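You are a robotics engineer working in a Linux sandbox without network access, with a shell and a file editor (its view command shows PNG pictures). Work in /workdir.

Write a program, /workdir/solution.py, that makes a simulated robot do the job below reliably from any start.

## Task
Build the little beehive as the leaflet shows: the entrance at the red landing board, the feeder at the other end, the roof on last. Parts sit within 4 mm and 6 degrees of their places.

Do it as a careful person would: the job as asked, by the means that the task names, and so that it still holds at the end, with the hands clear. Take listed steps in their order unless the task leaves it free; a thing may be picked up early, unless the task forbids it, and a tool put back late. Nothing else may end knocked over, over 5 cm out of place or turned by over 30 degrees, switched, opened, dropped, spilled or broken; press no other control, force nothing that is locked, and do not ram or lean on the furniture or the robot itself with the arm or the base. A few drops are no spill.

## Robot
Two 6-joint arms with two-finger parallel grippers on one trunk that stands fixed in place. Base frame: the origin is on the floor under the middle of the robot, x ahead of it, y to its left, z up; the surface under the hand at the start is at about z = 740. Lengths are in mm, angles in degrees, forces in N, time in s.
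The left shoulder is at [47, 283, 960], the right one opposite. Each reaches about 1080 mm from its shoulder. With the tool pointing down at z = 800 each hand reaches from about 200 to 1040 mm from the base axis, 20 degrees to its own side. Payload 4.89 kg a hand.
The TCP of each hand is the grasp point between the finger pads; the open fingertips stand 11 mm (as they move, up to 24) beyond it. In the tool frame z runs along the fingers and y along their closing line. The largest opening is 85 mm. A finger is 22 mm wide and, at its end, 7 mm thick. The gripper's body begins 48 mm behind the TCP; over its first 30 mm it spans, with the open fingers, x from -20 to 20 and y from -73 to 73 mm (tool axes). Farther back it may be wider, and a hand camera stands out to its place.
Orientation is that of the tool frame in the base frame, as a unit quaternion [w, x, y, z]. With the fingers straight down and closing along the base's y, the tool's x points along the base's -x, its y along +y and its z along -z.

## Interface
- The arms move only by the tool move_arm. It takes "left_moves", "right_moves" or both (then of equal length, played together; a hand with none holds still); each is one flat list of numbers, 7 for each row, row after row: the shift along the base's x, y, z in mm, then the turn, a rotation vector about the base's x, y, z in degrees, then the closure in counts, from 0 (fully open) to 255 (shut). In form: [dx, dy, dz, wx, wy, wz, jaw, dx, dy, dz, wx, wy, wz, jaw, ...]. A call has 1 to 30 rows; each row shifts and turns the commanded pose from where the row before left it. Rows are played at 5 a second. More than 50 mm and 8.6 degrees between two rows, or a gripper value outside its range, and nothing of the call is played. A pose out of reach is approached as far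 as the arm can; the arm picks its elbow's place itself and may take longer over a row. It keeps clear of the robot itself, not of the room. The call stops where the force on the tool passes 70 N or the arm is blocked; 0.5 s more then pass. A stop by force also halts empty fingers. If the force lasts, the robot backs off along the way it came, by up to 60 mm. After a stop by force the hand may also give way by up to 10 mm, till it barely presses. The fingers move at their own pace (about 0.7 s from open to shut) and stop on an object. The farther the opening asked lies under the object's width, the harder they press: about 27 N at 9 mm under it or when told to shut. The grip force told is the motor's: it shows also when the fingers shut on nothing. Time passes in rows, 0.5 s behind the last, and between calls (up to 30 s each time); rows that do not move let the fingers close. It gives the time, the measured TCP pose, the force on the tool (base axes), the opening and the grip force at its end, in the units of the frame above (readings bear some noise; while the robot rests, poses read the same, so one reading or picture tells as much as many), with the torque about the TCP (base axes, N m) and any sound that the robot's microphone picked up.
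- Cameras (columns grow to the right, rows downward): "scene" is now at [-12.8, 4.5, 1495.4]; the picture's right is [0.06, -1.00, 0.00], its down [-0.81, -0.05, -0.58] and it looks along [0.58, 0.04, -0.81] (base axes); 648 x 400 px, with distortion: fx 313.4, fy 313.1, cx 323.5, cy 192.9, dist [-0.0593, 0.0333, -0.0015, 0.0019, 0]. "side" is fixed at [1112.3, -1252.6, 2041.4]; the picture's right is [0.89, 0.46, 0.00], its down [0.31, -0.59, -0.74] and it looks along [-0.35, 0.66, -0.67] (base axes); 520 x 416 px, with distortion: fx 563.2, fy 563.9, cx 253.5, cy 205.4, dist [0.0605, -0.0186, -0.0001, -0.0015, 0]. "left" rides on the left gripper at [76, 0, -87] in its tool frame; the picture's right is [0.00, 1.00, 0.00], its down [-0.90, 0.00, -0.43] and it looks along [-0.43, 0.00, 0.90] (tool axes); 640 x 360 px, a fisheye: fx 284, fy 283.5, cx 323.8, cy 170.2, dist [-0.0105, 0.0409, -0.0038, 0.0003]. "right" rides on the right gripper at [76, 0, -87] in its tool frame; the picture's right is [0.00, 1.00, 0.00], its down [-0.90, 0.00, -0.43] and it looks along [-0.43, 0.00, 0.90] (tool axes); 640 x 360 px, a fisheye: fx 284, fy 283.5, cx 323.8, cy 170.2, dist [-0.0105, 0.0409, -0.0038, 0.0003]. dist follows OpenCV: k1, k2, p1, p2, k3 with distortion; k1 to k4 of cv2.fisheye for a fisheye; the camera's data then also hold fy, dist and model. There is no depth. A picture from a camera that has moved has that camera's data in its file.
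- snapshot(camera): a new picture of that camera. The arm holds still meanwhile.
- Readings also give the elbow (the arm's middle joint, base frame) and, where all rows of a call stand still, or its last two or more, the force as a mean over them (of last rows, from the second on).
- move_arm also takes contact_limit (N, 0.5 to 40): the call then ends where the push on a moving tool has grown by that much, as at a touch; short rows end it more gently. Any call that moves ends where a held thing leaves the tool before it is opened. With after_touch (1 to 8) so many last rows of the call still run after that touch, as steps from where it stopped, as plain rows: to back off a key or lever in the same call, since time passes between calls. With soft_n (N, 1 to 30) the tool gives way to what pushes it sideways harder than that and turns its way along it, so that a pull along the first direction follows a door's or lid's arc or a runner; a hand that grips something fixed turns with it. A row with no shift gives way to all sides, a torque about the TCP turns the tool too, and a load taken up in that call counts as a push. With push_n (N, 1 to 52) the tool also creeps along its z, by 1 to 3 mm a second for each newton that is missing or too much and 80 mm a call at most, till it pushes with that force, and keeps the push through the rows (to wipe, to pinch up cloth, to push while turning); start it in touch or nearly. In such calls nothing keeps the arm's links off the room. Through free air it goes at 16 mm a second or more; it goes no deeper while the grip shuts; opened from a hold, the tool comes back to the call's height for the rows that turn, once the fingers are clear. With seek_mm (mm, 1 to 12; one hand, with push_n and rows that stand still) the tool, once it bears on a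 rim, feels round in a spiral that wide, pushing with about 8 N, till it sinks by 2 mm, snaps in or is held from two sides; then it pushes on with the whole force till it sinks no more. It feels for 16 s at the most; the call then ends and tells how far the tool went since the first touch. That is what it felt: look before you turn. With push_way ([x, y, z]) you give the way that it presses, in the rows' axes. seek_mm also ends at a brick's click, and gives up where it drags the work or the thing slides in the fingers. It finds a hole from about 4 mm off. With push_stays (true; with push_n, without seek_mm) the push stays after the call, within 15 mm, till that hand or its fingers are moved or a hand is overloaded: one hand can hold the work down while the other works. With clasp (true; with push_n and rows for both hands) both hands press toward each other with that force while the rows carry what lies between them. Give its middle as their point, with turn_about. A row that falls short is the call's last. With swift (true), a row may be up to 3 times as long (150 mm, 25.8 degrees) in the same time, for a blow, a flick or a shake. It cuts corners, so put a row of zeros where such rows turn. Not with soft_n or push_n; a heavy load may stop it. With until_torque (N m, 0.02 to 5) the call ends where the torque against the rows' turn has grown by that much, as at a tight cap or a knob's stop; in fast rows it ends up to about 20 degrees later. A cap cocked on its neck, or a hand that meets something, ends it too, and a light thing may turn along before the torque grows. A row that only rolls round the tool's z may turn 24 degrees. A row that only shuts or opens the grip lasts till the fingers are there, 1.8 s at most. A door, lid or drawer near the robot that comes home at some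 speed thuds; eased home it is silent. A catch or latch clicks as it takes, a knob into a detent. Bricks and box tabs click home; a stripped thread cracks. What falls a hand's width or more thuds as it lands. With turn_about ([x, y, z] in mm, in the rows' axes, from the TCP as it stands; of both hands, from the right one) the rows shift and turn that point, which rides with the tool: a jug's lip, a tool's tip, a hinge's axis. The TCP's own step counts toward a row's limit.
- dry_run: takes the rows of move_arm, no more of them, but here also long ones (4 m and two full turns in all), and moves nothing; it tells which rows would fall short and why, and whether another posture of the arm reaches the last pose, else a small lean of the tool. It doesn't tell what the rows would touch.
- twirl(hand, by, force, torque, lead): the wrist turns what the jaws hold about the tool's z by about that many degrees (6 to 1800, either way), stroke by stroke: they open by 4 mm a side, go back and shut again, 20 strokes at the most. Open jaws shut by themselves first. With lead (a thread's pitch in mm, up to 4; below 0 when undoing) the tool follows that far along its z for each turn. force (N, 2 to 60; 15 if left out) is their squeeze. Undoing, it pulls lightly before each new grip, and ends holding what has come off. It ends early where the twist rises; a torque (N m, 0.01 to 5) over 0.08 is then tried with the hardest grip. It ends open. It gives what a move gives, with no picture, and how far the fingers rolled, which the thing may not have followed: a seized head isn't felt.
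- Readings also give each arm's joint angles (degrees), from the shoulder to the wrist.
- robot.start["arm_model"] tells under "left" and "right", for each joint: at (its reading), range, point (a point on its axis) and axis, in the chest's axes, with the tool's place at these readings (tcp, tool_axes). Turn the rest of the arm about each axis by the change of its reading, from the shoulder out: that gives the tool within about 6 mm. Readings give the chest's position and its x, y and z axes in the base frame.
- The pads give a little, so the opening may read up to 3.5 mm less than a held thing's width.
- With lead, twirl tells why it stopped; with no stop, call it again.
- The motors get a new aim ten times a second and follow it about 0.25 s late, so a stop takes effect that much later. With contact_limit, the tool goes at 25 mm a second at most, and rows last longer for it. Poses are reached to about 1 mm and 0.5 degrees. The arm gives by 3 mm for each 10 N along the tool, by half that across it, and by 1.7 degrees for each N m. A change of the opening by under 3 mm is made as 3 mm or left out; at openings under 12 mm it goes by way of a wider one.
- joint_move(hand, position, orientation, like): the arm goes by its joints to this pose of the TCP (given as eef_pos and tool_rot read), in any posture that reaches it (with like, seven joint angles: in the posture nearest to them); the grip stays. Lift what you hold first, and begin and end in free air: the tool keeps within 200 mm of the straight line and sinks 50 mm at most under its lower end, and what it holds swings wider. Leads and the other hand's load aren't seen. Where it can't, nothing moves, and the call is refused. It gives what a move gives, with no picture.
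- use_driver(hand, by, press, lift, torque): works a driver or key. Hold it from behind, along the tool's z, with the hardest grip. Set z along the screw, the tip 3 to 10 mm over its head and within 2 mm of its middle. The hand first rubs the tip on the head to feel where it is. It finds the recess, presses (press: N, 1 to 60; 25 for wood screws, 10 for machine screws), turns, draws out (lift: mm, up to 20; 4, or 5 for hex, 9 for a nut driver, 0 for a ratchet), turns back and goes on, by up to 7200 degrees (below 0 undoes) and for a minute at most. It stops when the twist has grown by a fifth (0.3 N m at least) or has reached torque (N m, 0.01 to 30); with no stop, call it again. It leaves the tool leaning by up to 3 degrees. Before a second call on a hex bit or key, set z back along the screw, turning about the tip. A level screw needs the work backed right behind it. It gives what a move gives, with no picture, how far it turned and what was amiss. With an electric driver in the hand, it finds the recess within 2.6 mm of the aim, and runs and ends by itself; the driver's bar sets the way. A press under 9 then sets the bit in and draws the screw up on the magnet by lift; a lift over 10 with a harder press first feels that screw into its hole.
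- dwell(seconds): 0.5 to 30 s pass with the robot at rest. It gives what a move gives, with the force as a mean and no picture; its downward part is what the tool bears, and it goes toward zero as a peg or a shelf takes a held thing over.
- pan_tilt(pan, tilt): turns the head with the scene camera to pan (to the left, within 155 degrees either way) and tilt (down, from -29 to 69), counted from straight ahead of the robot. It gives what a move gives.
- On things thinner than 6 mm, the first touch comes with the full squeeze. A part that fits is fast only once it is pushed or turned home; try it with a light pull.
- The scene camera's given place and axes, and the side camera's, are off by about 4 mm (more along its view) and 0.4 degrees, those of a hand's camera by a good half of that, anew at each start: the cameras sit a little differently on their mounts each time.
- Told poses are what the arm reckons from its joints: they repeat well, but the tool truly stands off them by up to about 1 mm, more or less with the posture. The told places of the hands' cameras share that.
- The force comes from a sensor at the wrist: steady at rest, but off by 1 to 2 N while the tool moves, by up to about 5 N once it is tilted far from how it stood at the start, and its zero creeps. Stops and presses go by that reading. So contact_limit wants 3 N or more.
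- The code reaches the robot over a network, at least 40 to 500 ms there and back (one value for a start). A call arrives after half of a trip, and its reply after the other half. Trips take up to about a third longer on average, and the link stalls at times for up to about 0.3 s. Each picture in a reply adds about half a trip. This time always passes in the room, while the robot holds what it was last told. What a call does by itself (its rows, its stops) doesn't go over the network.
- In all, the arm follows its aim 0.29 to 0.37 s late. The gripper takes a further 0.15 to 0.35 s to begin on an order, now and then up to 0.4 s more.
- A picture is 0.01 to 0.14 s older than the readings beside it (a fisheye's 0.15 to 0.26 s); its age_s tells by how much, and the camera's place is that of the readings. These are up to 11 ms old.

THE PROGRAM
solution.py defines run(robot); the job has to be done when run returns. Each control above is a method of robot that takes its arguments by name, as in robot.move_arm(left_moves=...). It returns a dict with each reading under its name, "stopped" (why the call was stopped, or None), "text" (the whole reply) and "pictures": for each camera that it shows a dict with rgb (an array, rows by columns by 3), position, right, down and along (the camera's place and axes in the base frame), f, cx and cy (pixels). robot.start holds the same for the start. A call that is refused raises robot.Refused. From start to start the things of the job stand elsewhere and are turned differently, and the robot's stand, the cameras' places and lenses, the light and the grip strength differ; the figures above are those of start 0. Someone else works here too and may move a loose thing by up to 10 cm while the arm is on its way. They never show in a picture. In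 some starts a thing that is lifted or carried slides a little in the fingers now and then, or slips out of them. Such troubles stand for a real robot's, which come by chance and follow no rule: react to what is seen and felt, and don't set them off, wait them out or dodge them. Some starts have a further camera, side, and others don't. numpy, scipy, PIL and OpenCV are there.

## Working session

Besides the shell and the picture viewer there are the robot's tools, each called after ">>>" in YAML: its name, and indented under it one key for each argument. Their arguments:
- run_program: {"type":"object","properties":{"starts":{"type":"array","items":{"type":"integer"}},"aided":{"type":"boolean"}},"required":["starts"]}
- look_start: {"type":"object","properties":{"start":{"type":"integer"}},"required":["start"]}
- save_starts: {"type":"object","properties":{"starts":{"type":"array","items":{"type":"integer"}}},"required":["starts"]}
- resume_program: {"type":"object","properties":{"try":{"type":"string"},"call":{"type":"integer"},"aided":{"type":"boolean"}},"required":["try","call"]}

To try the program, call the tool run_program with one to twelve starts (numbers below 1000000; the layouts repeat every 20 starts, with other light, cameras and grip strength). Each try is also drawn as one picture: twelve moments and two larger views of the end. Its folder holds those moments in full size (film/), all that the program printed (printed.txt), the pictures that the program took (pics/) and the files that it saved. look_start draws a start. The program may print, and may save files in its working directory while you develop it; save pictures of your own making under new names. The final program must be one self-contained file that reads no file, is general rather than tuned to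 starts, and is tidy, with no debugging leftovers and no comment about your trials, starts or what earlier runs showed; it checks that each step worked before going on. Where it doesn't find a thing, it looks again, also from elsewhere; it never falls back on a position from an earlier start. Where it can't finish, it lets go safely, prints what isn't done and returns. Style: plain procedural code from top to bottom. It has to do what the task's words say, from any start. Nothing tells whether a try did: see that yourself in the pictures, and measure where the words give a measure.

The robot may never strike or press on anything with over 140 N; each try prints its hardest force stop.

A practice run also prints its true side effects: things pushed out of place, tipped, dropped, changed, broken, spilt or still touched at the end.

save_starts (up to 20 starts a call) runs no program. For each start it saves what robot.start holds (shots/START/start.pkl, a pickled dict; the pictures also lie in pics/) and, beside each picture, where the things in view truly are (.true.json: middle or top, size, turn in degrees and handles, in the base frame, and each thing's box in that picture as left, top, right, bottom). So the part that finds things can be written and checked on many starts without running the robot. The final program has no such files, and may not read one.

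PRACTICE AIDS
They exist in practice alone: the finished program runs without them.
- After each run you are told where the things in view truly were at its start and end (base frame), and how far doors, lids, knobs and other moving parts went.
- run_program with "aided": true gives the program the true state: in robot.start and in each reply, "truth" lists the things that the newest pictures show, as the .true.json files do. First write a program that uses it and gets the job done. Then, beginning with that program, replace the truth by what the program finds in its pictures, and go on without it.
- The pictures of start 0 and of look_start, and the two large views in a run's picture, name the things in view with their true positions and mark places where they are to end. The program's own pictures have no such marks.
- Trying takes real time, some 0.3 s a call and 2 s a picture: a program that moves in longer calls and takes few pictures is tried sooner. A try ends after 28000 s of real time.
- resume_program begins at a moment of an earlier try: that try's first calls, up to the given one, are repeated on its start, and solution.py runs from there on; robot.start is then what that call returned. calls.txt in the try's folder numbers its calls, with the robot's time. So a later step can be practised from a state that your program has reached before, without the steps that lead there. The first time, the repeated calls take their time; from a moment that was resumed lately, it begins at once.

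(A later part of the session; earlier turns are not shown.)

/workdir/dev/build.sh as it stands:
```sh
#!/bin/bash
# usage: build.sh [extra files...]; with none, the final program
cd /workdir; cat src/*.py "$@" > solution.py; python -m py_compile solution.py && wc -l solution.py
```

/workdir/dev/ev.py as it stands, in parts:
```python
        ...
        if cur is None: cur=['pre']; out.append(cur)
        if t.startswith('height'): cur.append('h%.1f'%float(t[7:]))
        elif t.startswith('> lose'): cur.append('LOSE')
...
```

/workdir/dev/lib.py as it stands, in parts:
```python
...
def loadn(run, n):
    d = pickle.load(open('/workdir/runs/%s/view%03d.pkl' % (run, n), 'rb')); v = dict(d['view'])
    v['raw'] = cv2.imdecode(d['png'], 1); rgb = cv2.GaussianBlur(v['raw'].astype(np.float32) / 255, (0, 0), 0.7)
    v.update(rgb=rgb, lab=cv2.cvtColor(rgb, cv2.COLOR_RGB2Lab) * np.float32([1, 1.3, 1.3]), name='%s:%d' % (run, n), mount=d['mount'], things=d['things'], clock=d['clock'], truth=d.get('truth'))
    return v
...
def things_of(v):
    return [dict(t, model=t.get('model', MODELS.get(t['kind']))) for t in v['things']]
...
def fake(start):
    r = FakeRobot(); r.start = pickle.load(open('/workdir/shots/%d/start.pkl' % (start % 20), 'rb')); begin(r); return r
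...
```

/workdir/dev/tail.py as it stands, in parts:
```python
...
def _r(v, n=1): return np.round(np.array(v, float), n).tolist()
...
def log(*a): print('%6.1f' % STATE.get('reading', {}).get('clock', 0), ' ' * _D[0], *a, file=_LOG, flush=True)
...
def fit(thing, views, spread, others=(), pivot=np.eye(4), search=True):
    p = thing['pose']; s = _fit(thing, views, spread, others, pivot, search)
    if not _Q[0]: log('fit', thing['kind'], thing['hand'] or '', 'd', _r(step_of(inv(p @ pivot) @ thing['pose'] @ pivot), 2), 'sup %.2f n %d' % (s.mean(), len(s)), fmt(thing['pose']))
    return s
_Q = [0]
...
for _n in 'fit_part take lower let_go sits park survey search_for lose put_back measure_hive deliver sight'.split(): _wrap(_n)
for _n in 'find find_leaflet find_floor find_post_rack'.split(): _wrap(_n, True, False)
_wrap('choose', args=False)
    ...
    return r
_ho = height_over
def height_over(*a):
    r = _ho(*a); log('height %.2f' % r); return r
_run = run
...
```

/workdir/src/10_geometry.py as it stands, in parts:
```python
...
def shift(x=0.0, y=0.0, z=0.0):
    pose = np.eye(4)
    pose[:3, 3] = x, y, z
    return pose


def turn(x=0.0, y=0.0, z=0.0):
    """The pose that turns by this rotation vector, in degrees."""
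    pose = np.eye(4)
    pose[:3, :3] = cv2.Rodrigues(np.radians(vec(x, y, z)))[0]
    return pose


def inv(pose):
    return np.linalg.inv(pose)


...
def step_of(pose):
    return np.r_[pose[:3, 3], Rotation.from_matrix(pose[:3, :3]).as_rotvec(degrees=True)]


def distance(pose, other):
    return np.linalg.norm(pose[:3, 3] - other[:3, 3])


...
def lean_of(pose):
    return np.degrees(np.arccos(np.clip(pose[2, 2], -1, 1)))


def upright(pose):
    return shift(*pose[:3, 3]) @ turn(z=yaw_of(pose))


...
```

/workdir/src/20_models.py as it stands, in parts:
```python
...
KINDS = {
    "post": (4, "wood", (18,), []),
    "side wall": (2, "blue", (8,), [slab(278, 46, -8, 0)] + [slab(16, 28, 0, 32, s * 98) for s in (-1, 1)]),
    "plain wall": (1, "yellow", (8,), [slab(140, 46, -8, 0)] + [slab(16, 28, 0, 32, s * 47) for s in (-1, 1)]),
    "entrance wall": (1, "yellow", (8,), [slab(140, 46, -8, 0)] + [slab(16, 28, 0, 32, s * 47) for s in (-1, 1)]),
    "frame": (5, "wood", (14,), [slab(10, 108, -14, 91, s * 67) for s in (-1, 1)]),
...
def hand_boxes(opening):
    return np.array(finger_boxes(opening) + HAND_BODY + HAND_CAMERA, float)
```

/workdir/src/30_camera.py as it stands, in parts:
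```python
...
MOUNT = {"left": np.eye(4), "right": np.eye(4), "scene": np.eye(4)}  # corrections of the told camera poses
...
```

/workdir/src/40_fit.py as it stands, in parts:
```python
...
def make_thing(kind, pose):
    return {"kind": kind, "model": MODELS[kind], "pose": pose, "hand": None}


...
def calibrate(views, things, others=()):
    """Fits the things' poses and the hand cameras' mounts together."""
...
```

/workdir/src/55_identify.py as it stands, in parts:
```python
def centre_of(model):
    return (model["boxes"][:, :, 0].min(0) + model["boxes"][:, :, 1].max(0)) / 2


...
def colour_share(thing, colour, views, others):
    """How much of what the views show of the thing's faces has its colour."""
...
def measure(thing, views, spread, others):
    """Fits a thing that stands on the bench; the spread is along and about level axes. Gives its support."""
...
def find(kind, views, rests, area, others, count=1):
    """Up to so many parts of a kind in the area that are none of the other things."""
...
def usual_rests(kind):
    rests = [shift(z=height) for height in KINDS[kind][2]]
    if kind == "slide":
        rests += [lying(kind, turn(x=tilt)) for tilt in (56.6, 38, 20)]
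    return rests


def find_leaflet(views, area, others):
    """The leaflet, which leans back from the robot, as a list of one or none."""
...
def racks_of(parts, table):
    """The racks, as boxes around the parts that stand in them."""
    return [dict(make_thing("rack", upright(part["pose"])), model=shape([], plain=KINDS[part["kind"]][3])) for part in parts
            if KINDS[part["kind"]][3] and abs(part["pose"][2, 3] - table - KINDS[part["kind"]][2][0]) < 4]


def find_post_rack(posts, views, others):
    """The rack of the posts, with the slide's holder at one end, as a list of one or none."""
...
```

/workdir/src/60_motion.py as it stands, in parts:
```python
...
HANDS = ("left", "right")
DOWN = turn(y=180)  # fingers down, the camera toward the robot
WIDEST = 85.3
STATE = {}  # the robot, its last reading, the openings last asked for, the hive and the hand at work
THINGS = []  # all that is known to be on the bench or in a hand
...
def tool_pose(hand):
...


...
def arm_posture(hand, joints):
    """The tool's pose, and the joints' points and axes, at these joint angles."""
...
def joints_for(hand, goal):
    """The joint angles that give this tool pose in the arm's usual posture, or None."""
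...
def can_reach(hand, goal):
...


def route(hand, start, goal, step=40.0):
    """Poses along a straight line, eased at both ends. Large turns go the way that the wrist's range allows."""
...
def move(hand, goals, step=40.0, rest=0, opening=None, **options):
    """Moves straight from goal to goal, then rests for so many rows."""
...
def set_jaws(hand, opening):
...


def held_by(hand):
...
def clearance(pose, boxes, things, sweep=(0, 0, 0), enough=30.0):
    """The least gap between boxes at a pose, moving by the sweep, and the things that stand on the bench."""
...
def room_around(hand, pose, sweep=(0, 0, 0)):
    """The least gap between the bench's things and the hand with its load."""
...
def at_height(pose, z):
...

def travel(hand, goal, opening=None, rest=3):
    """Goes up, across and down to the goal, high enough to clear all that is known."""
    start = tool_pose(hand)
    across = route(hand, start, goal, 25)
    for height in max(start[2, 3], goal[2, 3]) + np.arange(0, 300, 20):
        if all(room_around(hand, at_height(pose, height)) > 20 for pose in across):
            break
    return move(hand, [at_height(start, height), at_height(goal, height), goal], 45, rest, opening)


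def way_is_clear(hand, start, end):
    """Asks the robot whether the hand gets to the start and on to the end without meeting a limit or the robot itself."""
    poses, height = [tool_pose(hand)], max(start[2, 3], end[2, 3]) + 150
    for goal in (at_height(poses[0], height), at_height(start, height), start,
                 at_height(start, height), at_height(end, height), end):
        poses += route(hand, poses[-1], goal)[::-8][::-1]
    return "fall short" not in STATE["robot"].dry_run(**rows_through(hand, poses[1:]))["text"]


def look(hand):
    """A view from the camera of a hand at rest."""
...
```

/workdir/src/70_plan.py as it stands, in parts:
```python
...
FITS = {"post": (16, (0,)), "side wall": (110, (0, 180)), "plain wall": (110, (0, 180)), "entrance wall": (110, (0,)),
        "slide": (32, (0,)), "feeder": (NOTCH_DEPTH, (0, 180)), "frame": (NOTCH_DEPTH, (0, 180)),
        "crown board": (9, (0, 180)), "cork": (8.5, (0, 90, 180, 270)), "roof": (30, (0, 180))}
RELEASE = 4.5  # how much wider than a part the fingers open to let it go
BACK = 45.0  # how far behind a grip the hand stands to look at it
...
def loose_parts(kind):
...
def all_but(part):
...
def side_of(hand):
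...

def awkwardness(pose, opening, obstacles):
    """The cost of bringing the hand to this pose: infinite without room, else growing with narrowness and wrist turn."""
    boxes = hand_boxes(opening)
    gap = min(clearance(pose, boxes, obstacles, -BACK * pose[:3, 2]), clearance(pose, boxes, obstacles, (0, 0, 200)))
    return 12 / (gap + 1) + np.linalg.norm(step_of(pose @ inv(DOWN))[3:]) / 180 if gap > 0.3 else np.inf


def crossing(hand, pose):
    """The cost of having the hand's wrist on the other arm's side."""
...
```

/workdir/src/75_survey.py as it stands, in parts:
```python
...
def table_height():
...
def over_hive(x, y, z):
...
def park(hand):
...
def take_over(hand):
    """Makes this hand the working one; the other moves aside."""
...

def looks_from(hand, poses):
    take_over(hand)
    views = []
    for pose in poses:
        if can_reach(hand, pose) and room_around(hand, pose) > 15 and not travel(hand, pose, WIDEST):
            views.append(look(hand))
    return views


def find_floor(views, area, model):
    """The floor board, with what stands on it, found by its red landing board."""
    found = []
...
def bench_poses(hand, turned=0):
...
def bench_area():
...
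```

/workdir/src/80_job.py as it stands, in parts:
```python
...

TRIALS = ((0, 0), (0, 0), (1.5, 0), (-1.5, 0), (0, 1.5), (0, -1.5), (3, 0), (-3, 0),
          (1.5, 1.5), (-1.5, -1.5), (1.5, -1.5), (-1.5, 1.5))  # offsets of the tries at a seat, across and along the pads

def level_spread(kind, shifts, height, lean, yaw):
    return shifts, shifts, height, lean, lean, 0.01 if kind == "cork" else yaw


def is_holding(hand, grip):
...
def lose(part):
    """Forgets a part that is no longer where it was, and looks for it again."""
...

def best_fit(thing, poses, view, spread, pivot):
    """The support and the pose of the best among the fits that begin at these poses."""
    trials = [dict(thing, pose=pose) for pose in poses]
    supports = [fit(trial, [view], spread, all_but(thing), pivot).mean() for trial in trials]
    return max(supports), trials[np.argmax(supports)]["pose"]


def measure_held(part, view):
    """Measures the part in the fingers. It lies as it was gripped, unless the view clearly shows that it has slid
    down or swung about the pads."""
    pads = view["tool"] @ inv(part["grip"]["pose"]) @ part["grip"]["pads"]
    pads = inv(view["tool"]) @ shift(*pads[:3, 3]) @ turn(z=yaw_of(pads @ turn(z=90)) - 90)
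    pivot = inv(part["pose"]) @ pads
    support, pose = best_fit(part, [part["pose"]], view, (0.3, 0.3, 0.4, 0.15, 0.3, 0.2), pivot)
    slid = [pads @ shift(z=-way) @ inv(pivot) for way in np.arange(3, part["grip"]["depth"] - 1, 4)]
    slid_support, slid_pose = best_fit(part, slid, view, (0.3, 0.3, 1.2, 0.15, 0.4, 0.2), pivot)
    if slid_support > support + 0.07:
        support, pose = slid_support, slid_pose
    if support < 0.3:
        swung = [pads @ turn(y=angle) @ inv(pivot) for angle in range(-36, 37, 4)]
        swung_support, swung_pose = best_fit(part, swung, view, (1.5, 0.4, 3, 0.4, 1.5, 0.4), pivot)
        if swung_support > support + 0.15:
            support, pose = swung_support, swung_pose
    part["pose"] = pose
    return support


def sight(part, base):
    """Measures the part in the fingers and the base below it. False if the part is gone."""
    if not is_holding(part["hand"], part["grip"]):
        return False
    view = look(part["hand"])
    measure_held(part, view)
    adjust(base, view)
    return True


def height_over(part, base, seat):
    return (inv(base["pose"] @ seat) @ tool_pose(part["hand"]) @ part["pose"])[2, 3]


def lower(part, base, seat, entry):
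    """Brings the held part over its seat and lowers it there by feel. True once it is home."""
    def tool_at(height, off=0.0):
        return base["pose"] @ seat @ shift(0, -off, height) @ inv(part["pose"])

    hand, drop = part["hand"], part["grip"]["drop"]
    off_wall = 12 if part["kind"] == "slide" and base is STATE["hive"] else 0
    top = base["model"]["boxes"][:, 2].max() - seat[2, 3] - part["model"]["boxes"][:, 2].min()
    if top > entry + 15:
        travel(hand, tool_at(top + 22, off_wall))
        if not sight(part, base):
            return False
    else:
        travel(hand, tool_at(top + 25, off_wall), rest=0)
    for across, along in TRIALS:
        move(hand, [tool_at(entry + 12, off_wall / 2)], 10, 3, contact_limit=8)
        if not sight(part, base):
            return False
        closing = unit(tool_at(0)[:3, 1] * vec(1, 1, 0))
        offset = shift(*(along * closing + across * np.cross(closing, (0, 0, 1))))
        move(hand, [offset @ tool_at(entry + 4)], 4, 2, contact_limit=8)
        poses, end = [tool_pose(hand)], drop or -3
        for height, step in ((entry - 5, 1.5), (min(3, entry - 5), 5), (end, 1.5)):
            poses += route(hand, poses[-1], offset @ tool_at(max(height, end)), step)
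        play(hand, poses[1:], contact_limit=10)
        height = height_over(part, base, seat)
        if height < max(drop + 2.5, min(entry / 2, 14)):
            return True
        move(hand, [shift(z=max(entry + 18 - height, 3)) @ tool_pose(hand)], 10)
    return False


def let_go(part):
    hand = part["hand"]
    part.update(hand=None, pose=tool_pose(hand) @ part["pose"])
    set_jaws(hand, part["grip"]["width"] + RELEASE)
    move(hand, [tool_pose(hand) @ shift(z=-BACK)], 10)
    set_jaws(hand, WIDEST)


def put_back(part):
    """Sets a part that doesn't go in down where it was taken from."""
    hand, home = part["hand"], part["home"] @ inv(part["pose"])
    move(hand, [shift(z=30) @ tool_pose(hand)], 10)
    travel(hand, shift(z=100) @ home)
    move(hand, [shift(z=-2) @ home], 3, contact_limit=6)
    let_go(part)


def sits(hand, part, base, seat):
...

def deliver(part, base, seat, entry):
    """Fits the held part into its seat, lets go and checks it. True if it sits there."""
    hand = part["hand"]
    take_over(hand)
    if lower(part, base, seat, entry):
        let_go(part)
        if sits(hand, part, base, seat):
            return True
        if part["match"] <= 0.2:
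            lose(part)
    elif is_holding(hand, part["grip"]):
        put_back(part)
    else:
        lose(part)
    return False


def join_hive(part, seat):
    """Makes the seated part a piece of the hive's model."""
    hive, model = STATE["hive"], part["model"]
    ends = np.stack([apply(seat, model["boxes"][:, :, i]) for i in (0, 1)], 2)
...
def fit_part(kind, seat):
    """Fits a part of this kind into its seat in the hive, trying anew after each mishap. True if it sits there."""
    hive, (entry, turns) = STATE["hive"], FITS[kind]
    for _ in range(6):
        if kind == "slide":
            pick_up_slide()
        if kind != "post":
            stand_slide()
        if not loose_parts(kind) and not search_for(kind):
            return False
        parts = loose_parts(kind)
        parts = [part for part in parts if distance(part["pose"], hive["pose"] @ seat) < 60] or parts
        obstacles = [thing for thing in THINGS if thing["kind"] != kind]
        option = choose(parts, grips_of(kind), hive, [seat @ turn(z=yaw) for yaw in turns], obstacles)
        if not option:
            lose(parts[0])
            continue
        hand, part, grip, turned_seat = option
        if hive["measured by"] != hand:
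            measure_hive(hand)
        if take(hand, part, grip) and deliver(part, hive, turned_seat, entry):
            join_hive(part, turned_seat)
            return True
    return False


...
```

```bash
cd /workdir; cat > dev/st.py <<'E'
import sys,re,glob,numpy as np,collections
S=collections.defaultdict(list); H=collections.defaultdict(list)
for run in sys.argv[1:]:
    kind=None; ctx=None; k=0
    for l in open(run+'/log.txt'):
        t=l[7:].strip()
        if t.startswith('> fit_part'): kind=t[12:].split(',')[0]
        if t.startswith('> lower'): k=0
        if t.startswith('> sight'): k+=1; ctx='sight%d'%min(k,2)
        if t.startswith('> sits'): ctx='sits'
        if t.startswith('> measure_hive'): ctx='mh'
        if t.startswith('> take'): ctx=None
        m=re.match(r'fit (floor|post rack) .*sup ([\d.]+) n (\d+)',t)
        if m and ctx: S[m[1],kind,ctx].append((float(m[2]),int(m[3])))
        if t.startswith('height'): H[kind].append(round(float(t[7:]),1))
for k,v in S.items():
    a=np.array(v); print(k,len(a),'sup',np.percentile(a[:,0],[0,10,50]).round(2),'n',np.percentile(a[:,1],[0,50]))
for k in('cork','crown board','roof','slide','feeder'): print(k,H[k])
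E
python dev/st.py runs/011_* runs/013_*
```

```text
('floor', 'post', 'mh') 10 sup [0.65 0.67 0.7 ] n [486.  493.5]
('floor', 'post', 'sight1') 95 sup [0.48 0.55 0.64] n [145. 287.]
('floor', 'post', 'sits') 95 sup [0.47 0.52 0.61] n [ 96. 318.]
('floor', 'post', 'sight2') 77 sup [0.47 0.51 0.6 ] n [106. 318.]
('post rack', 'side wall', 'sight1') 11 sup [0.35 0.36 0.51] n [135. 239.]
('post rack', 'side wall', 'sits') 11 sup [0.42 0.42 0.54] n [131. 262.]
('floor', 'side wall', 'mh') 9 sup [0.   0.38 0.51] n [1.000e+00 1.441e+03]
('floor', 'side wall', 'sight1') 45 sup [0.44 0.44 0.52] n [347. 519.]
('floor', 'side wall', 'sits') 44 sup [0.41 0.45 0.5 ] n [257.  387.5]
('floor', 'plain wall', 'sight1') 22 sup [0.48 0.5  0.57] n [1028. 1041.]
('floor', 'plain wall', 'sits') 22 sup [0.47 0.48 0.56] n [918.  945.5]
('floor', 'entrance wall', 'sight1') 37 sup [0.39 0.49 0.55] n [1066. 1078.]
('floor', 'entrance wall', 'sits') 36 sup [0.36 0.45 0.51] n [934. 958.]
('floor', 'slide', 'mh') 11 sup [0.41 0.42 0.47] n [1939. 2001.]
('floor', 'slide', 'sight1') 23 sup [0.39 0.41 0.47] n [696. 713.]
('floor', 'slide', 'sight2') 46 sup [0.31 0.34 0.37] n [399. 409.]
('floor', 'slide', 'sits') 21 sup [0.38 0.39 0.42] n [348. 416.]
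('floor', 'feeder', 'sight1') 23 sup [0.33 0.43 0.48] n [941. 958.]
('floor', 'feeder', 'sight2') 46 sup [0.28 0.38 0.41] n [768. 810.]
('floor', 'feeder', 'sits') 21 sup [0.4  0.42 0.46] n [ 888. 1006.]
('floor', 'frame', 'sight1') 105 sup [0.41 0.45 0.53] n [1187. 1409.]
('floor', 'frame', 'sight2') 105 sup [0.39 0.44 0.5 ] n [ 833. 1101.]
('floor', 'frame', 'sits') 105 sup [0.39 0.43 0.49] n [1107. 1321.]
('floor', 'crown board', 'sight1') 21 sup [0. 0. 0.] n [1. 1.]
('floor', 'crown board', 'sits') 20 sup [0.   0.   0.25] n [ 1.  23.5]
('floor', 'cork', 'sight1') 19 sup [0.35 0.47 0.55] n [288. 297.]
('floor', 'cork', 'sight2') 35 sup [0.16 0.17 0.48] n [245. 274.]
('floor', 'cork', 'sits') 18 sup [0.33 0.52 0.57] n [282. 324.]
('floor', 'roof', 'mh') 18 sup [0.24 0.49 0.55] n [706.  714.5]
('floor', 'roof', 'sight1') 16 sup [0. 0. 0.] n [1. 1.]
('floor', 'roof', 'sits') 16 sup [0. 0. 0.] n [1. 1.]
('floor', 'feeder', 'mh') 3 sup [0.41 0.41 0.43] n [2011. 2036.]
('floor', 'plain wall', 'sight2') 1 sup [0.57 0.57 0.57] n [1078. 1078.]
('floor', 'entrance wall', 'sight2') 17 sup [0.49 0.52 0.54] n [1073. 1088.]
('floor', 'entrance wall', 'mh') 6 sup [0.47 0.47 0.49] n [1813. 1832.]
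('floor', 'crown board', 'sight2') 19 sup [0. 0. 0.] n [1. 1.]
('floor', 'frame', 'mh') 2 sup [0.45 0.45 0.45] n [2213. 2242.]
('floor', 'crown board', 'mh') 1 sup [0.42 0.42 0.42] n [1227. 1227.]
('floor', 'side wall', 'sight2') 11 sup [0.46 0.46 0.47] n [490. 508.]
('post rack', 'side wall', 'sight2') 2 sup [0.41 0.41 0.42] n [156. 156.]
('floor', 'cork', 'mh') 2 sup [0.21 0.24 0.34] n [656. 658.]
cork [-0.1, 0.5, 1.2, -0.3, 0.5, -0.4, 0.4, -0.3, 0.0, 2.1, 2.6, 2.2, 11.2, 10.2, 10.2, 10.1, 10.0, 10.2, 6.9, 7.0, 6.8, -0.7, -0.1, 2.4, 0.2, 0.8, 0.2, 1.1, 5.0, 4.6, 10.8, 4.7, 4.7, 4.1, -0.1]
crown board [-0.5, -0.2, -1.1, -0.1, -0.3, 5.8, 6.5, 6.6, 6.2, 6.5, 6.7, 6.7, 5.7, -0.4, -0.2, -0.5, -1.0, -0.6, -0.2, 12.4, 14.7, 14.8, 13.4, 13.1, 13.4, 16.1, 12.3, 14.6, 10.9, 22.0, 22.3, -0.2, -0.5, 0.0, -0.9, -0.1, -0.7, -0.6, -0.5, -0.6]
roof [0.3, 0.8, 0.5, -0.0, 0.1, 0.4, 0.7, 0.3, 0.1, 0.4, 0.8, 0.6, 0.8, 0.3, 5.1, 0.5]
slide [0.4, 0.0, -0.7, 0.8, 0.7, -0.0, -0.6, -0.2, -0.4, 0.8, -0.2, -0.4, 0.2, 0.1, 0.7, 0.0, 1.0, 30.8, -0.4, 0.1, 33.5, 33.6, 33.7, 33.8, 33.8, 34.0, 33.9, 34.0, 34.3, 34.2, 34.6, 34.4, 46.2, 45.7, 45.8, 46.0, 46.0, 45.9, 46.0, 46.1, 46.0, 46.0, 46.0, 46.1, 0.2, -0.4]
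feeder [-0.0, 0.2, -0.3, 5.5, 5.4, 5.6, 5.7, 5.7, 5.7, 5.4, 5.7, 6.0, 5.7, 6.1, 6.1, 5.7, 5.8, 5.9, 6.1, 6.4, 6.7, 6.2, 6.4, 6.6, 6.4, 6.9, 6.5, -0.7, 0.4, -0.7, 0.9, 0.2, -0.1, -0.4, 0.1, 8.5, -0.3, -1.2, 0.1, 0.6, 0.7, -0.4, -0.7, 0.4, 1.0, -0.1]
```

```bash
cd /workdir; python - <<'E'
import re
def sub(f, a, b):
    s=open(f).read(); assert s.count(a)==1,(f,a,s.count(a)); open(f,'w').write(s.replace(a,b))
s=open('src/60_motion.py').read()
old=s[s.index('def travel('):s.index('def way_is_clear')]
new='''def cruising_height(hand, start, goal):
    """The height at which the hand and its load clear all that is known between these poses."""
    across = route(hand, start, goal, 25)
    for height in max(start[2, 3], goal[2, 3]) + np.arange(0, 300, 20):
        if all(room_around(hand, at_height(pose, height)) > 20 for pose in across):
            break
    return height


def shoulder_at(hand, pose):
    """The housing of the arm's shoulder with the tool at this pose, as a list of one or none."""
    joints = joints_for(hand, pose)
    if joints is None:
        return []
    inner, outer = arm_posture(hand, joints)[1][:2]
    return [make_thing("shoulder", shift(*outer) @ turn(z=np.degrees(np.arctan2(*(outer - inner)[1::-1]))))]


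def way_out(hand, pose):
    """The stops from this pose to one from which the hand's load can rise past the arm's own shoulder."""
    load, outer = held_by(hand), pose
    while load and clearance(outer @ load["pose"], load["model"]["boxes"], shoulder_at(hand, outer), (0, 0, 250)) < 20:
        outer = shift(20) @ outer
    if outer is pose:
        return [pose]
    height = cruising_height(hand, pose, outer)
    return [pose, at_height(pose, height), at_height(outer, height)]


def travel(hand, goal, opening=None, rest=3):
    """Goes up, across and down to the goal, clear of all that is known."""
    first, last = way_out(hand, tool_pose(hand)), way_out(hand, goal)[::-1]
    height = cruising_height(hand, first[-1], last[0])
    return move(hand, first + [at_height(first[-1], height), at_height(last[0], height)] + last, 45, rest, opening)


def with_room(pose, boxes):
    """The pose, raised as far as these boxes on it need to have room."""
    for up in range(0, 300, 15):
        if clearance(shift(z=up) @ pose, boxes, THINGS, (0, 0, 200)) > 4:
            break
    return shift(z=up) @ pose


'''
sub('src/60_motion.py', old, new)
E
cat > dev/t27.py <<'E'
exec(open('/workdir/dev/lib.py').read())
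import re
# for each roof / crown pick-up in the runs: the way out
for run in sys.argv[1:]:
    L=open('/workdir/runs/%s/log.txt'%run).read().split('\n'); st=int(run.split('start')[1]); fake(st); o=[]
    for i,l in enumerate(L):
        if re.search(r'> take \(\w+, (roof|crown)',l):
            n=[int(m[1]) for k in L[i:i+30] for m in [re.search(r'LOOK (\d+) \w+ TRUE',k)] if m][:1]
            if not n: continue
            v=loadn(run,n[0]); THINGS[:]=things_of(v); h=v['camera']; p=held_by(h); STATE['reading']=dict(STATE['reading']); STATE['reading'][h+'_grip_width']=p['grip']['width']
            T=shift(z=25)@p['home']@inv(p['pose']); w=way_out(h,T)
            o.append((p['kind'],h,np.round(p['home'][:2,3]).tolist(),round(clearance(T@p['pose'],p['model']['boxes'],shoulder_at(h,T),(0,0,250),200)),[np.round(x[:3,3]-T[:3,3]).tolist() for x in w[1:]]))
    print(run,o[:1],o[-1:])
E
python dev/t27.py $(cd runs; ls -d 011_* 013_*) | cut -c1-230
```

```text
011_start0 [] []
011_start1 [] []
011_start10 [] []
011_start11 [] []
011_start12 [] []
011_start14 [] []
011_start19 [] []
011_start2 [] []
011_start3 [] []
011_start7 [] []
011_start8 [] []
011_start9 [] []
013_start13 [('crown board', 'right', [315.0, -224.0], 121, [])] [('crown board', 'right', [315.0, -224.0], 121, [])]
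013_start15 [('crown board', 'right', [499.0, -362.0], 200, [])] [('crown board', 'right', [499.0, -362.0], 200, [])]
013_start16 [('crown board', 'right', [402.0, -333.0], 150, [])] [('roof', 'left', [408.0, 342.0], 170, [])]
013_start17 [('crown board', 'right', [356.0, -471.0], 44, [])] [('roof', 'left', [373.0, 271.0], 164, [])]
013_start18 [('crown board', 'right', [418.0, -412.0], 177, [])] [('roof', 'left', [414.0, 298.0], 198, [])]
013_start20 [('crown board', 'right', [407.0, -357.0], 138, [])] [('roof', 'left', [401.0, 324.0], 170, [])]
013_start22 [('crown board', 'right', [348.0, -440.0], 86, [])] [('roof', 'left', [357.0, 258.0], 152, [])]
013_start23 [('crown board', 'right', [295.0, -348.0], 25, [])] [('crown board', 'right', [295.0, -348.0], 25, [])]
013_start27 [('crown board', 'right', [347.0, -426.0], 28, [])] [('roof', 'left', [371.0, 241.0], 152, [])]
013_start29 [] []
013_start31 [('crown board', 'right', [300.0, -244.0], 88, [])] [('crown board', 'right', [300.0, -244.0], 88, [])]
013_start34 [('crown board', 'right', [498.0, -343.0], 200, [])] [('roof', 'left', [538.0, 323.0], 200, [])]
```

```bash
cd /workdir; cat > dev/t27.py <<'E'
exec(open('/workdir/dev/lib.py').read())
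import re
for run in sys.argv[1:]:
    L=open('/workdir/runs/%s/log.txt'%run).read().split('\n'); st=int(run.split('start')[1]); fake(st); o=[]
    for i,l in enumerate(L):
        m0=re.search(r'> take \((\w+), (roof|crown board).*grip\[(.*)\]',l)
        if m0 and not any(k[0]==m0[2] for k in o):
            n=[int(m[1]) for k in L[i:i+30] for m in [re.search(r'LOOK (\d+)',k)] if m][:1]
            v=loadn(run,n[0]); THINGS[:]=things_of(v); h=m0[1]; p=loose_parts(m0[2])[0]; g=eval(m0[3]); G=shift(*g[:3]); G[:3,:3]=Rotation.from_euler('xyz',g[3:],degrees=True).as_matrix()
            STATE['reading']=dict(STATE['reading']); STATE['reading'][h+'_grip_width']=20
            home=p['pose']; T=shift(z=25)@home@G; p.update(hand=h,pose=inv(G)); w=way_out(h,T)
            o.append((p['kind'],h,np.round(home[:2,3]).tolist(),round(clearance(T@p['pose'],p['model']['boxes'],shoulder_at(h,T),(0,0,250),200)),[np.round(x[:3,3]-T[:3,3]).tolist() for x in w[1:]]))
    print(run,o)
E
python dev/t27.py 011_start11 011_start12 011_start3 011_start8 011_start7 011_start2 013_start13 013_start23 013_start31 | cut -c1-230
```

```text
011_start11 []
011_start12 [('crown board', 'right', [312.0, -391.0], 87, []), ('roof', 'left', [321.0, 349.0], 44, [])]
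011_start3 [('crown board', 'right', [295.0, -349.0], 90, []), ('roof', 'left', [339.0, 341.0], 88, [])]
011_start8 [('crown board', 'right', [309.0, -351.0], 93, []), ('roof', 'left', [307.0, 325.0], 65, [])]
011_start7 [('crown board', 'right', [347.0, -427.0], 29, []), ('roof', 'left', [372.0, 242.0], 152, [])]
011_start2 [('crown board', 'right', [348.0, -441.0], 86, []), ('roof', 'left', [357.0, 258.0], 152, [])]
013_start13 [('crown board', 'right', [316.0, -225.0], 122, []), ('roof', 'left', [315.0, 414.0], -17, [[0.0, 0.0, 20.0], [40.0, 0.0, 20.0]])]
013_start23 [('crown board', 'right', [295.0, -348.0], 25, [])]
013_start31 [('crown board', 'right', [300.0, -245.0], 87, []), ('roof', 'left', [319.0, 464.0], -21, [[0.0, 0.0, 20.0], [40.0, 0.0, 20.0]])]
```

```bash
cd /workdir; cat > dev/ed.py <<'E'
def sub(f, a, b):
    f='/workdir/src/'+f; s=open(f).read(); assert s.count(a)==1,(f,a,s.count(a)); open(f,'w').write(s.replace(a,b))
def func(f, name, new):
    """replace the def (up to the next top-level blank pair)"""
    f='/workdir/src/'+f; s=open(f).read(); i=s.index('def %s('%name); j=s.find('\n\n\n',i); j=len(s) if j<0 else j+3
    open(f,'w').write(s[:i]+(new.strip('\n')+'\n\n\n' if new else '')+s[j:])
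E
python - <<'E'
exec(open('/workdir/dev/ed.py').read())
sub('60_motion.py','(0, 0, 250)) < 20','(0, 0, 250)) < 30')
func('70_plan.py','awkwardness','''
def awkwardness(pose, opening, obstacles):
    """The cost of bringing the hand to this pose: infinite without room, else growing with narrowness and wrist turn."""
    boxes, up = hand_boxes(opening), (0, 0, 200)
    gap = min(clearance(start, boxes, obstacles, sweep)
              for start, sweep in ((pose, -BACK * pose[:3, 2]), (pose, up), (pose @ shift(z=-BACK), up)))
    return 12 / (gap + 1) + np.linalg.norm(step_of(pose @ inv(DOWN))[3:]) / 180 if gap > 0.3 else np.inf
''')
sub('70_plan.py','"cork": (8.5,','"cork": (12.5,')
func('75_survey.py','looks_from','''
def looks_from(hand, poses):
    take_over(hand)
    views = []
    for pose in poses:
        while room_around(hand, pose) < 15:
            pose = shift(z=20) @ pose
        if can_reach(hand, pose) and not travel(hand, pose, None if held_by(hand) else WIDEST):
            views.append(look(hand))
    return views
''')
func('75_survey.py','survey','''
def survey_with(hand):
    """Views of the hand's half of the bench. Its camera is calibrated on the floor board."""
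    hive, side = STATE["hive"], side_of(hand)
    for _ in range(3):
        views = looks_from(hand, bench_poses(hand))
        close = looks_from(hand, [over_hive(0, 0, 170) @ turn(z=side * yaw) @ turn(y=tilt) @ DOWN
                                  for yaw, tilt in ((90, 0), (90, 25), (0, 20), (-90, 25), (-90, 0))])
        MOUNT[hand] = np.eye(4)
        fit(hive, views + close, (8, 8, 3, 0.01, 0.01, 1.5))
        calibrate(views + close, [hive])
        hive.update({"pose": upright(hive["pose"]), "measured by": hand})
        if all(fit(dict(hive), [view], (0.5, 0.5, 0.5, 0, 0, 0.2)).mean() > 0.3 for view in close):
            break
        hive.update(find_floor(close[-2:], bench_area(), hive["model"]) or {})
    return views + close[1::2]


def survey():
    """Finds the leaflet, the parts and their racks."""
    for hand in HANDS:
        move(hand, [at_height(tool_pose(hand), max(tool_pose(hand)[2, 3], STATE["hive"]["pose"][2, 3] + 310))])
        park(hand)
    views = survey_with("right") + survey_with("left")
    THINGS.append(make_thing("table", shift(z=table_height())))
    THINGS.extend(find_leaflet(views, bench_area(), THINGS))
    for kind, (count, *_) in KINDS.items():
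        parts = find(kind, views, usual_rests(kind), bench_area(), THINGS, count)
        THINGS.extend(parts + racks_of(parts, table_height()))
    THINGS.extend(find_post_rack(loose_parts("post"), views, THINGS))
''')
func('75_survey.py','measure_hive','''
def best_fit(thing, poses, views, spread, pivot=np.eye(4)):
    """The support and the pose of the best among the fits that begin at these poses."""
    trials = [dict(thing, pose=pose) for pose in poses]
    supports = [fit(trial, views, spread, all_but(thing), pivot).mean() for trial in trials]
    return max(supports), trials[np.argmax(supports)]["pose"]


def adjust(base, views):
    """Corrects the pose of the hive or of a rack. False if the views show that it isn't about there."""
    support, pose = best_fit(base, [base["pose"]], views, (1.2, 1.2, 0.1, 0.01, 0.01, 0.3))
    far_support, far_pose = best_fit(base, [base["pose"]], views, (6, 6, 0.1, 0.01, 0.01, 2))
    if far_support > support + 0.08:
        support, pose = far_support, far_pose
    if support > 0.28:
        base["pose"] = pose
    return support > 0.28 or support == 0


def measure_hive(hand):
    """Each arm reckons its poses a little differently, so the hand measures the hive for itself."""
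    hive = STATE["hive"]
    for height in max(hive["model"]["boxes"][:, 2].max() + 90, 170), 320, 320:
        views = looks_from(hand, [over_hive(0, 0, height) @ turn(z=yaw) @ DOWN for yaw in (90, -90)])
        if adjust(hive, views):
            fit(hive, views, (0.5, 0.5, 0.7, 0.01, 0.01, 0.2), THINGS, search=False)
            break
        hive.update(find_floor(views, bench_area(), hive["model"]) or {})
    hive["measured by"] = hand
''')
func('80_job.py','adjust',''); func('80_job.py','best_fit','')
s=open('/workdir/src/80_job.py').read()
sub('80_job.py',s[s.index('TRIALS = '):s.index('def level_spread')],'''TRIALS = ((0, 0), (0, 0), (1.5, 0), (-1.5, 0), (0, 1.5), (0, -1.5))  # offsets of the tries at a seat, across and along it


''')
func('80_job.py','take','''
def standoff(pose):
    """Where the open hand stands to look at what it grips at this pose."""
    return with_room(pose @ shift(z=-BACK), hand_boxes(WIDEST))


def take(hand, part, grip):
    """Looks at the part from close by, grips it and lifts it. True if it is held."""
    if travel(hand, standoff(part["pose"] @ grip["pose"]), WIDEST):
        part.setdefault("missed by", []).append(hand)
        return False
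    lean = 2 if lean_of(part["pose"]) > 5 or part["kind"] == "slide" else 0.1
    measure(part, [look(hand)], level_spread(part["kind"], 1.5, 0.3, lean, 1), THINGS)
    if part["match"] > 0.25:
        goal = part["pose"] @ grip["pose"]
        set_jaws(hand, grip["opening"])
        near = [goal @ shift(z=-BACK), goal @ shift(z=-grip["depth"] - 4)]
        if not (move(hand, near, 25, 2) or move(hand, [goal], 4, 2, contact_limit=6)):
            x, _, z = (inv(tool_pose(hand)) @ goal)[:3, 3]
            set_jaws(hand, 0)
            if is_holding(hand, grip):
                part.update(hand=hand, grip=grip, home=tool_pose(hand), pose=shift(x, 0, z) @ inv(grip["pose"]))
                move(hand, [shift(z=25) @ tool_pose(hand)], 10, 1)
                return True
            set_jaws(hand, grip["opening"])
        move(hand, near[:1], 15)
    lose(part)
    return False
''')
s=open('/workdir/src/80_job.py').read()
open('/workdir/src/80_job.py','w').write(s.replace('[part["pose"]], view,','[part["pose"]], [view],').replace('slid, view,','slid, [view],').replace('swung, view,','swung, [view],'))
func('80_job.py','sight','''
def sight(part, base):
    """Measures the part in the fingers and the base below it. False if the base isn't there."""
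    view = look(part["hand"])
    if is_holding(part["hand"], part["grip"]):
        measure_held(part, view)
    return adjust(base, [view])
''')
func('80_job.py','height_over','''
def off_seat(part, base, seat):
    """How high the held part stands over its seat, and how far it leans."""
    pose = inv(base["pose"] @ seat) @ tool_pose(part["hand"]) @ part["pose"]
    return pose[2, 3], lean_of(pose)
''')
func('80_job.py','lower','''
def lower(part, base, seat, entry):
    """Brings the held part over its seat and lowers it there by feel. True once it is in."""
    def tool_at(height, across=0.0, along=0.0):
        return base["pose"] @ seat @ shift(along, across, height) @ inv(part["pose"])

    hand, drop = part["hand"], part["grip"]["drop"]
    off_wall = -12 if part["kind"] == "slide" and base is STATE["hive"] else 0
    top = base["model"]["boxes"][:, 2].max() - seat[2, 3] - part["model"]["boxes"][:, 2].min()
    travel(hand, tool_at(max(top, entry) + 30, off_wall))
    if not sight(part, base):
        return False
    for offset in TRIALS:
        if not is_holding(hand, part["grip"]):
            break
        move(hand, [tool_at(entry + 12, off_wall / 2)], 10, 3, contact_limit=8)
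        sight(part, base)
        move(hand, [tool_at(entry + 4, *offset)], 4, 2, contact_limit=8)
        move(hand, [tool_at(max(entry - 10, drop), *offset)], 1.5, 2, contact_limit=8)
        sight(part, base)
        height, lean = off_seat(part, base, seat)
        if is_holding(hand, part["grip"]) and height < max(entry - 5, drop + 2) and lean < 3:
            for force in (10, 18, 28):
                if height > drop + 8:
                    move(hand, [tool_at(drop + 4, *offset)], 5, contact_limit=force)
                move(hand, [tool_at(drop or -3, *offset)], 1.5, contact_limit=force)
                height, lean = off_seat(part, base, seat)
                if height < drop + 2:
                    break
            return True
        move(hand, [shift(z=max(entry + 18 - height, 3)) @ tool_pose(hand)], 10)
    return False
''')
func('80_job.py','let_go','''
def let_go(part):
    hand, gripping = part["hand"], tool_pose(part["hand"])
    part.update(hand=None, pose=gripping @ part["pose"])
    set_jaws(hand, part["grip"]["width"] + RELEASE)
    move(hand, [gripping @ shift(z=-BACK), standoff(gripping)], 10)
    set_jaws(hand, WIDEST)
''')
func('80_job.py','put_back','''
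def put_back(part):
    """Sets a part that doesn't go in down where it was taken from."""
    hand = part["hand"]
    home = part["home"] @ inv(part["grip"]["pose"]) @ inv(part["pose"])
    travel(hand, shift(z=100) @ home)
    move(hand, [shift(z=-2) @ home], 3, contact_limit=6)
    let_go(part)
''')
func('80_job.py','sits','''
def sits(hand, part, base, seat, entry):
    """Checks in a picture that the part is in its place: no higher or leaning pose may suit it clearly better."""
    view = look(hand)
    part["pose"] = base["pose"] @ seat
    adjust(base, [view])
    home, middle = base["pose"] @ seat, shift(*centre_of(part["model"]))
    support, part["pose"] = best_fit(part, [home], [view], (0.8, 0.5, 0.7, 0.1, 0.2, 0.3), middle)
    amiss = [home @ shift(z=up) @ turn(y=tilt) for up in np.arange(6, min(entry, 30) + 4, 5) for tilt in (-4, 0, 4)]
    amiss_support, amiss_pose = best_fit(part, amiss, [view], (0.8, 0.5, 1.5, 0.1, 1.2, 0.3), middle)
    if amiss_support > support + 0.1:
        support, part["pose"] = amiss_support, amiss_pose
    part["match"] = support * min(1.0, colour_share(part, KINDS[part["kind"]][1], [view], THINGS) / 0.6)
    return part["match"] > 0.2 and distance(part["pose"], home) < 3.5
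''')
func('80_job.py','deliver','''
def deliver(part, base, seat, entry):
    """Fits the held part into its seat, lets go and checks it. True if it sits there."""
    hand = part["hand"]
    take_over(hand)
    for _ in range(2):
        if lower(part, base, seat, entry):
            let_go(part)
            if sits(hand, part, base, seat, entry):
                return True
            if part["match"] <= 0.2:
                lose(part)
            return False
        if not is_holding(hand, part["grip"]):
            lose(part)
            return False
        measure_hive(hand)
    put_back(part)
    return False
''')
sub('80_job.py','''            join_hive(part, turned_seat)
            return True
''','''            join_hive(part, turned_seat)
            return True
        hive["measured by"] = None
''')
s=open('/workdir/dev/tail.py').read()
s=s.replace('''_ho = height_over
def height_over(*a):
    r = _ho(*a); log('height %.2f' % r); return r''','''_ho = off_seat
def off_seat(*a):
    r = _ho(*a); log('height %.2f lean %.1f' % r); return r''')
s=s.replace("for _n in 'find find_leaflet","""_bf = best_fit
def best_fit(thing, poses, views, spread, pivot=np.eye(4)):
    _Q[0] += 1
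    try: r = _bf(thing, poses, views, spread, pivot)
    finally: _Q[0] -= 1
    log('best', thing['kind'], thing['hand'] or '', len(poses), 'd', _r(step_of(inv(thing['pose'] @ pivot) @ r[1] @ pivot), 1), 'sup %.2f' % r[0])
    return r
for _n in 'find find_leaflet""")
open('/workdir/dev/tail.py','w').write(s)
s=open('/workdir/dev/ev.py').read()
s=s.replace("cur.append('h%.1f'%float(t[7:]))","cur.append('h%.1f'%float(t.split()[1])+('/%s'%t.split()[3] if len(t.split())>3 and float(t.split()[3])>1.5 else ''))")
open('/workdir/dev/ev.py','w').write(s)
E
cat > dev/t28.py <<'E'
import os; os.environ['OMP_NUM_THREADS']=os.environ['OPENBLAS_NUM_THREADS']='1'
exec(open('/workdir/dev/lib.py').read())
import re,time
cv2.setNumThreads(1)
def cases(run):
    L=open('/workdir/runs/%s/log.txt'%run).read().split('\n')
    for i,l in enumerate(L):
        m=re.search(r'> deliver \((.*?)\[.*m[\d.]+, (.*?)\[.*\].*, \[(.*)\]\)',l)
        if m: d=m
        if '> sits' in l: yield run,int(re.search(r'LOOK (\d+)',L[i+1])[1]),d[1],d[2],eval(d[3])
def one(c):
    global look
    v=loadn(*c[:2]); MOUNT.update(v['mount']); look=lambda h:v; out=[]
    for up in (0,6,14):
        THINGS[:]=things_of(v); base=loose_parts(c[3])[0]; seat=shift(*c[4][:3])@turn(z=c[4][5]); part=min(loose_parts(c[2]),key=lambda t:distance(t['pose'],base['pose']@seat))
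        entry=FITS[c[2]][0]
        if up>entry+2: continue
        t=time.time(); r=sits(v['camera'],part,base,shift(z=-up)@seat,entry); out.append((r,round(float(part['match']),2),round(float((inv(base['pose']@seat)@part['pose'])[2,3]),1)))
    return c,out,time.time()-t
if __name__=='__main__':
    from multiprocessing import Pool
    R=Pool().map(one,[c for r in sys.argv[1:] for c in cases(r)])
    for k in KINDS:
        rs=[r for r in R if r[0][2]==k]
        print(k,len(rs),'accepted',[sum(r[1][i][0] for r in rs if len(r[1])>i) for i in range(3)],'match',np.percentile([r[1][0][1] for r in rs],[0,10,50]),'t %.1f'%np.mean([r[2] for r in rs]))
    for r in R:
        if not r[1][0][0]: print(r[0][:4],r[1])
E
time python dev/t28.py 013_start13 013_start16 013_start17 013_start18 013_start20 013_start22 013_start34 013_start31 | cut -c1-200
```

```text
post 32 accepted [np.int64(32), np.int64(9), np.int64(0)] match [0.37 0.43 0.51] t 0.4
side wall 16 accepted [np.int64(16), np.int64(9), np.int64(0)] match [0.52 0.6  0.63] t 0.9
plain wall 8 accepted [np.int64(8), np.int64(5), np.int64(0)] match [0.57 0.63 0.71] t 0.8
entrance wall 13 accepted [np.int64(13), np.int64(11), np.int64(0)] match [0.42 0.48 0.52] t 1.0
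frame 40 accepted [np.int64(40), np.int64(0), 0] match [0.68 0.7  0.75] t 0.8
feeder 8 accepted [np.int64(8), np.int64(0), 0] match [0.44 0.47 0.56] t 0.8
crown board 8 accepted [np.int64(8), np.int64(0), 0] match [0.56 0.56 0.58] t 0.6
roof 6 accepted [np.int64(6), np.int64(0), np.int64(0)] match [0.57 0.58 0.6 ] t 1.1
cork 8 accepted [np.int64(8), np.int64(6), np.int64(0)] match [0.36 0.37 0.41] t 0.9
slide 12 accepted [np.int64(12), np.int64(1), np.int64(0)] match [0.41 0.43 0.46] t 0.8
real	2m39.638s
user	4m55.472s
sys	0m13.544s
```

```bash
cd /workdir; python - <<'E'
exec(open('/workdir/dev/ed.py').read())
sub('80_job.py','''                part.update(hand=hand, grip=grip, home=tool_pose(hand), pose=shift(x, 0, z) @ inv(grip["pose"]))
''','''                part.update(hand=hand, grip=grip, pose=shift(x, 0, z) @ inv(grip["pose"]))
                part["home"] = tool_pose(hand) @ part["pose"]
''')
sub('80_job.py','''    hand = part["hand"]
    home = part["home"] @ inv(part["grip"]["pose"]) @ inv(part["pose"])
''','''    hand, home = part["hand"], part["home"] @ inv(part["pose"])
''')
E
dev/build.sh dev/tail.py; python -m pyflakes solution.py 2>/dev/null | head
```

```text
1497 solution.py
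```

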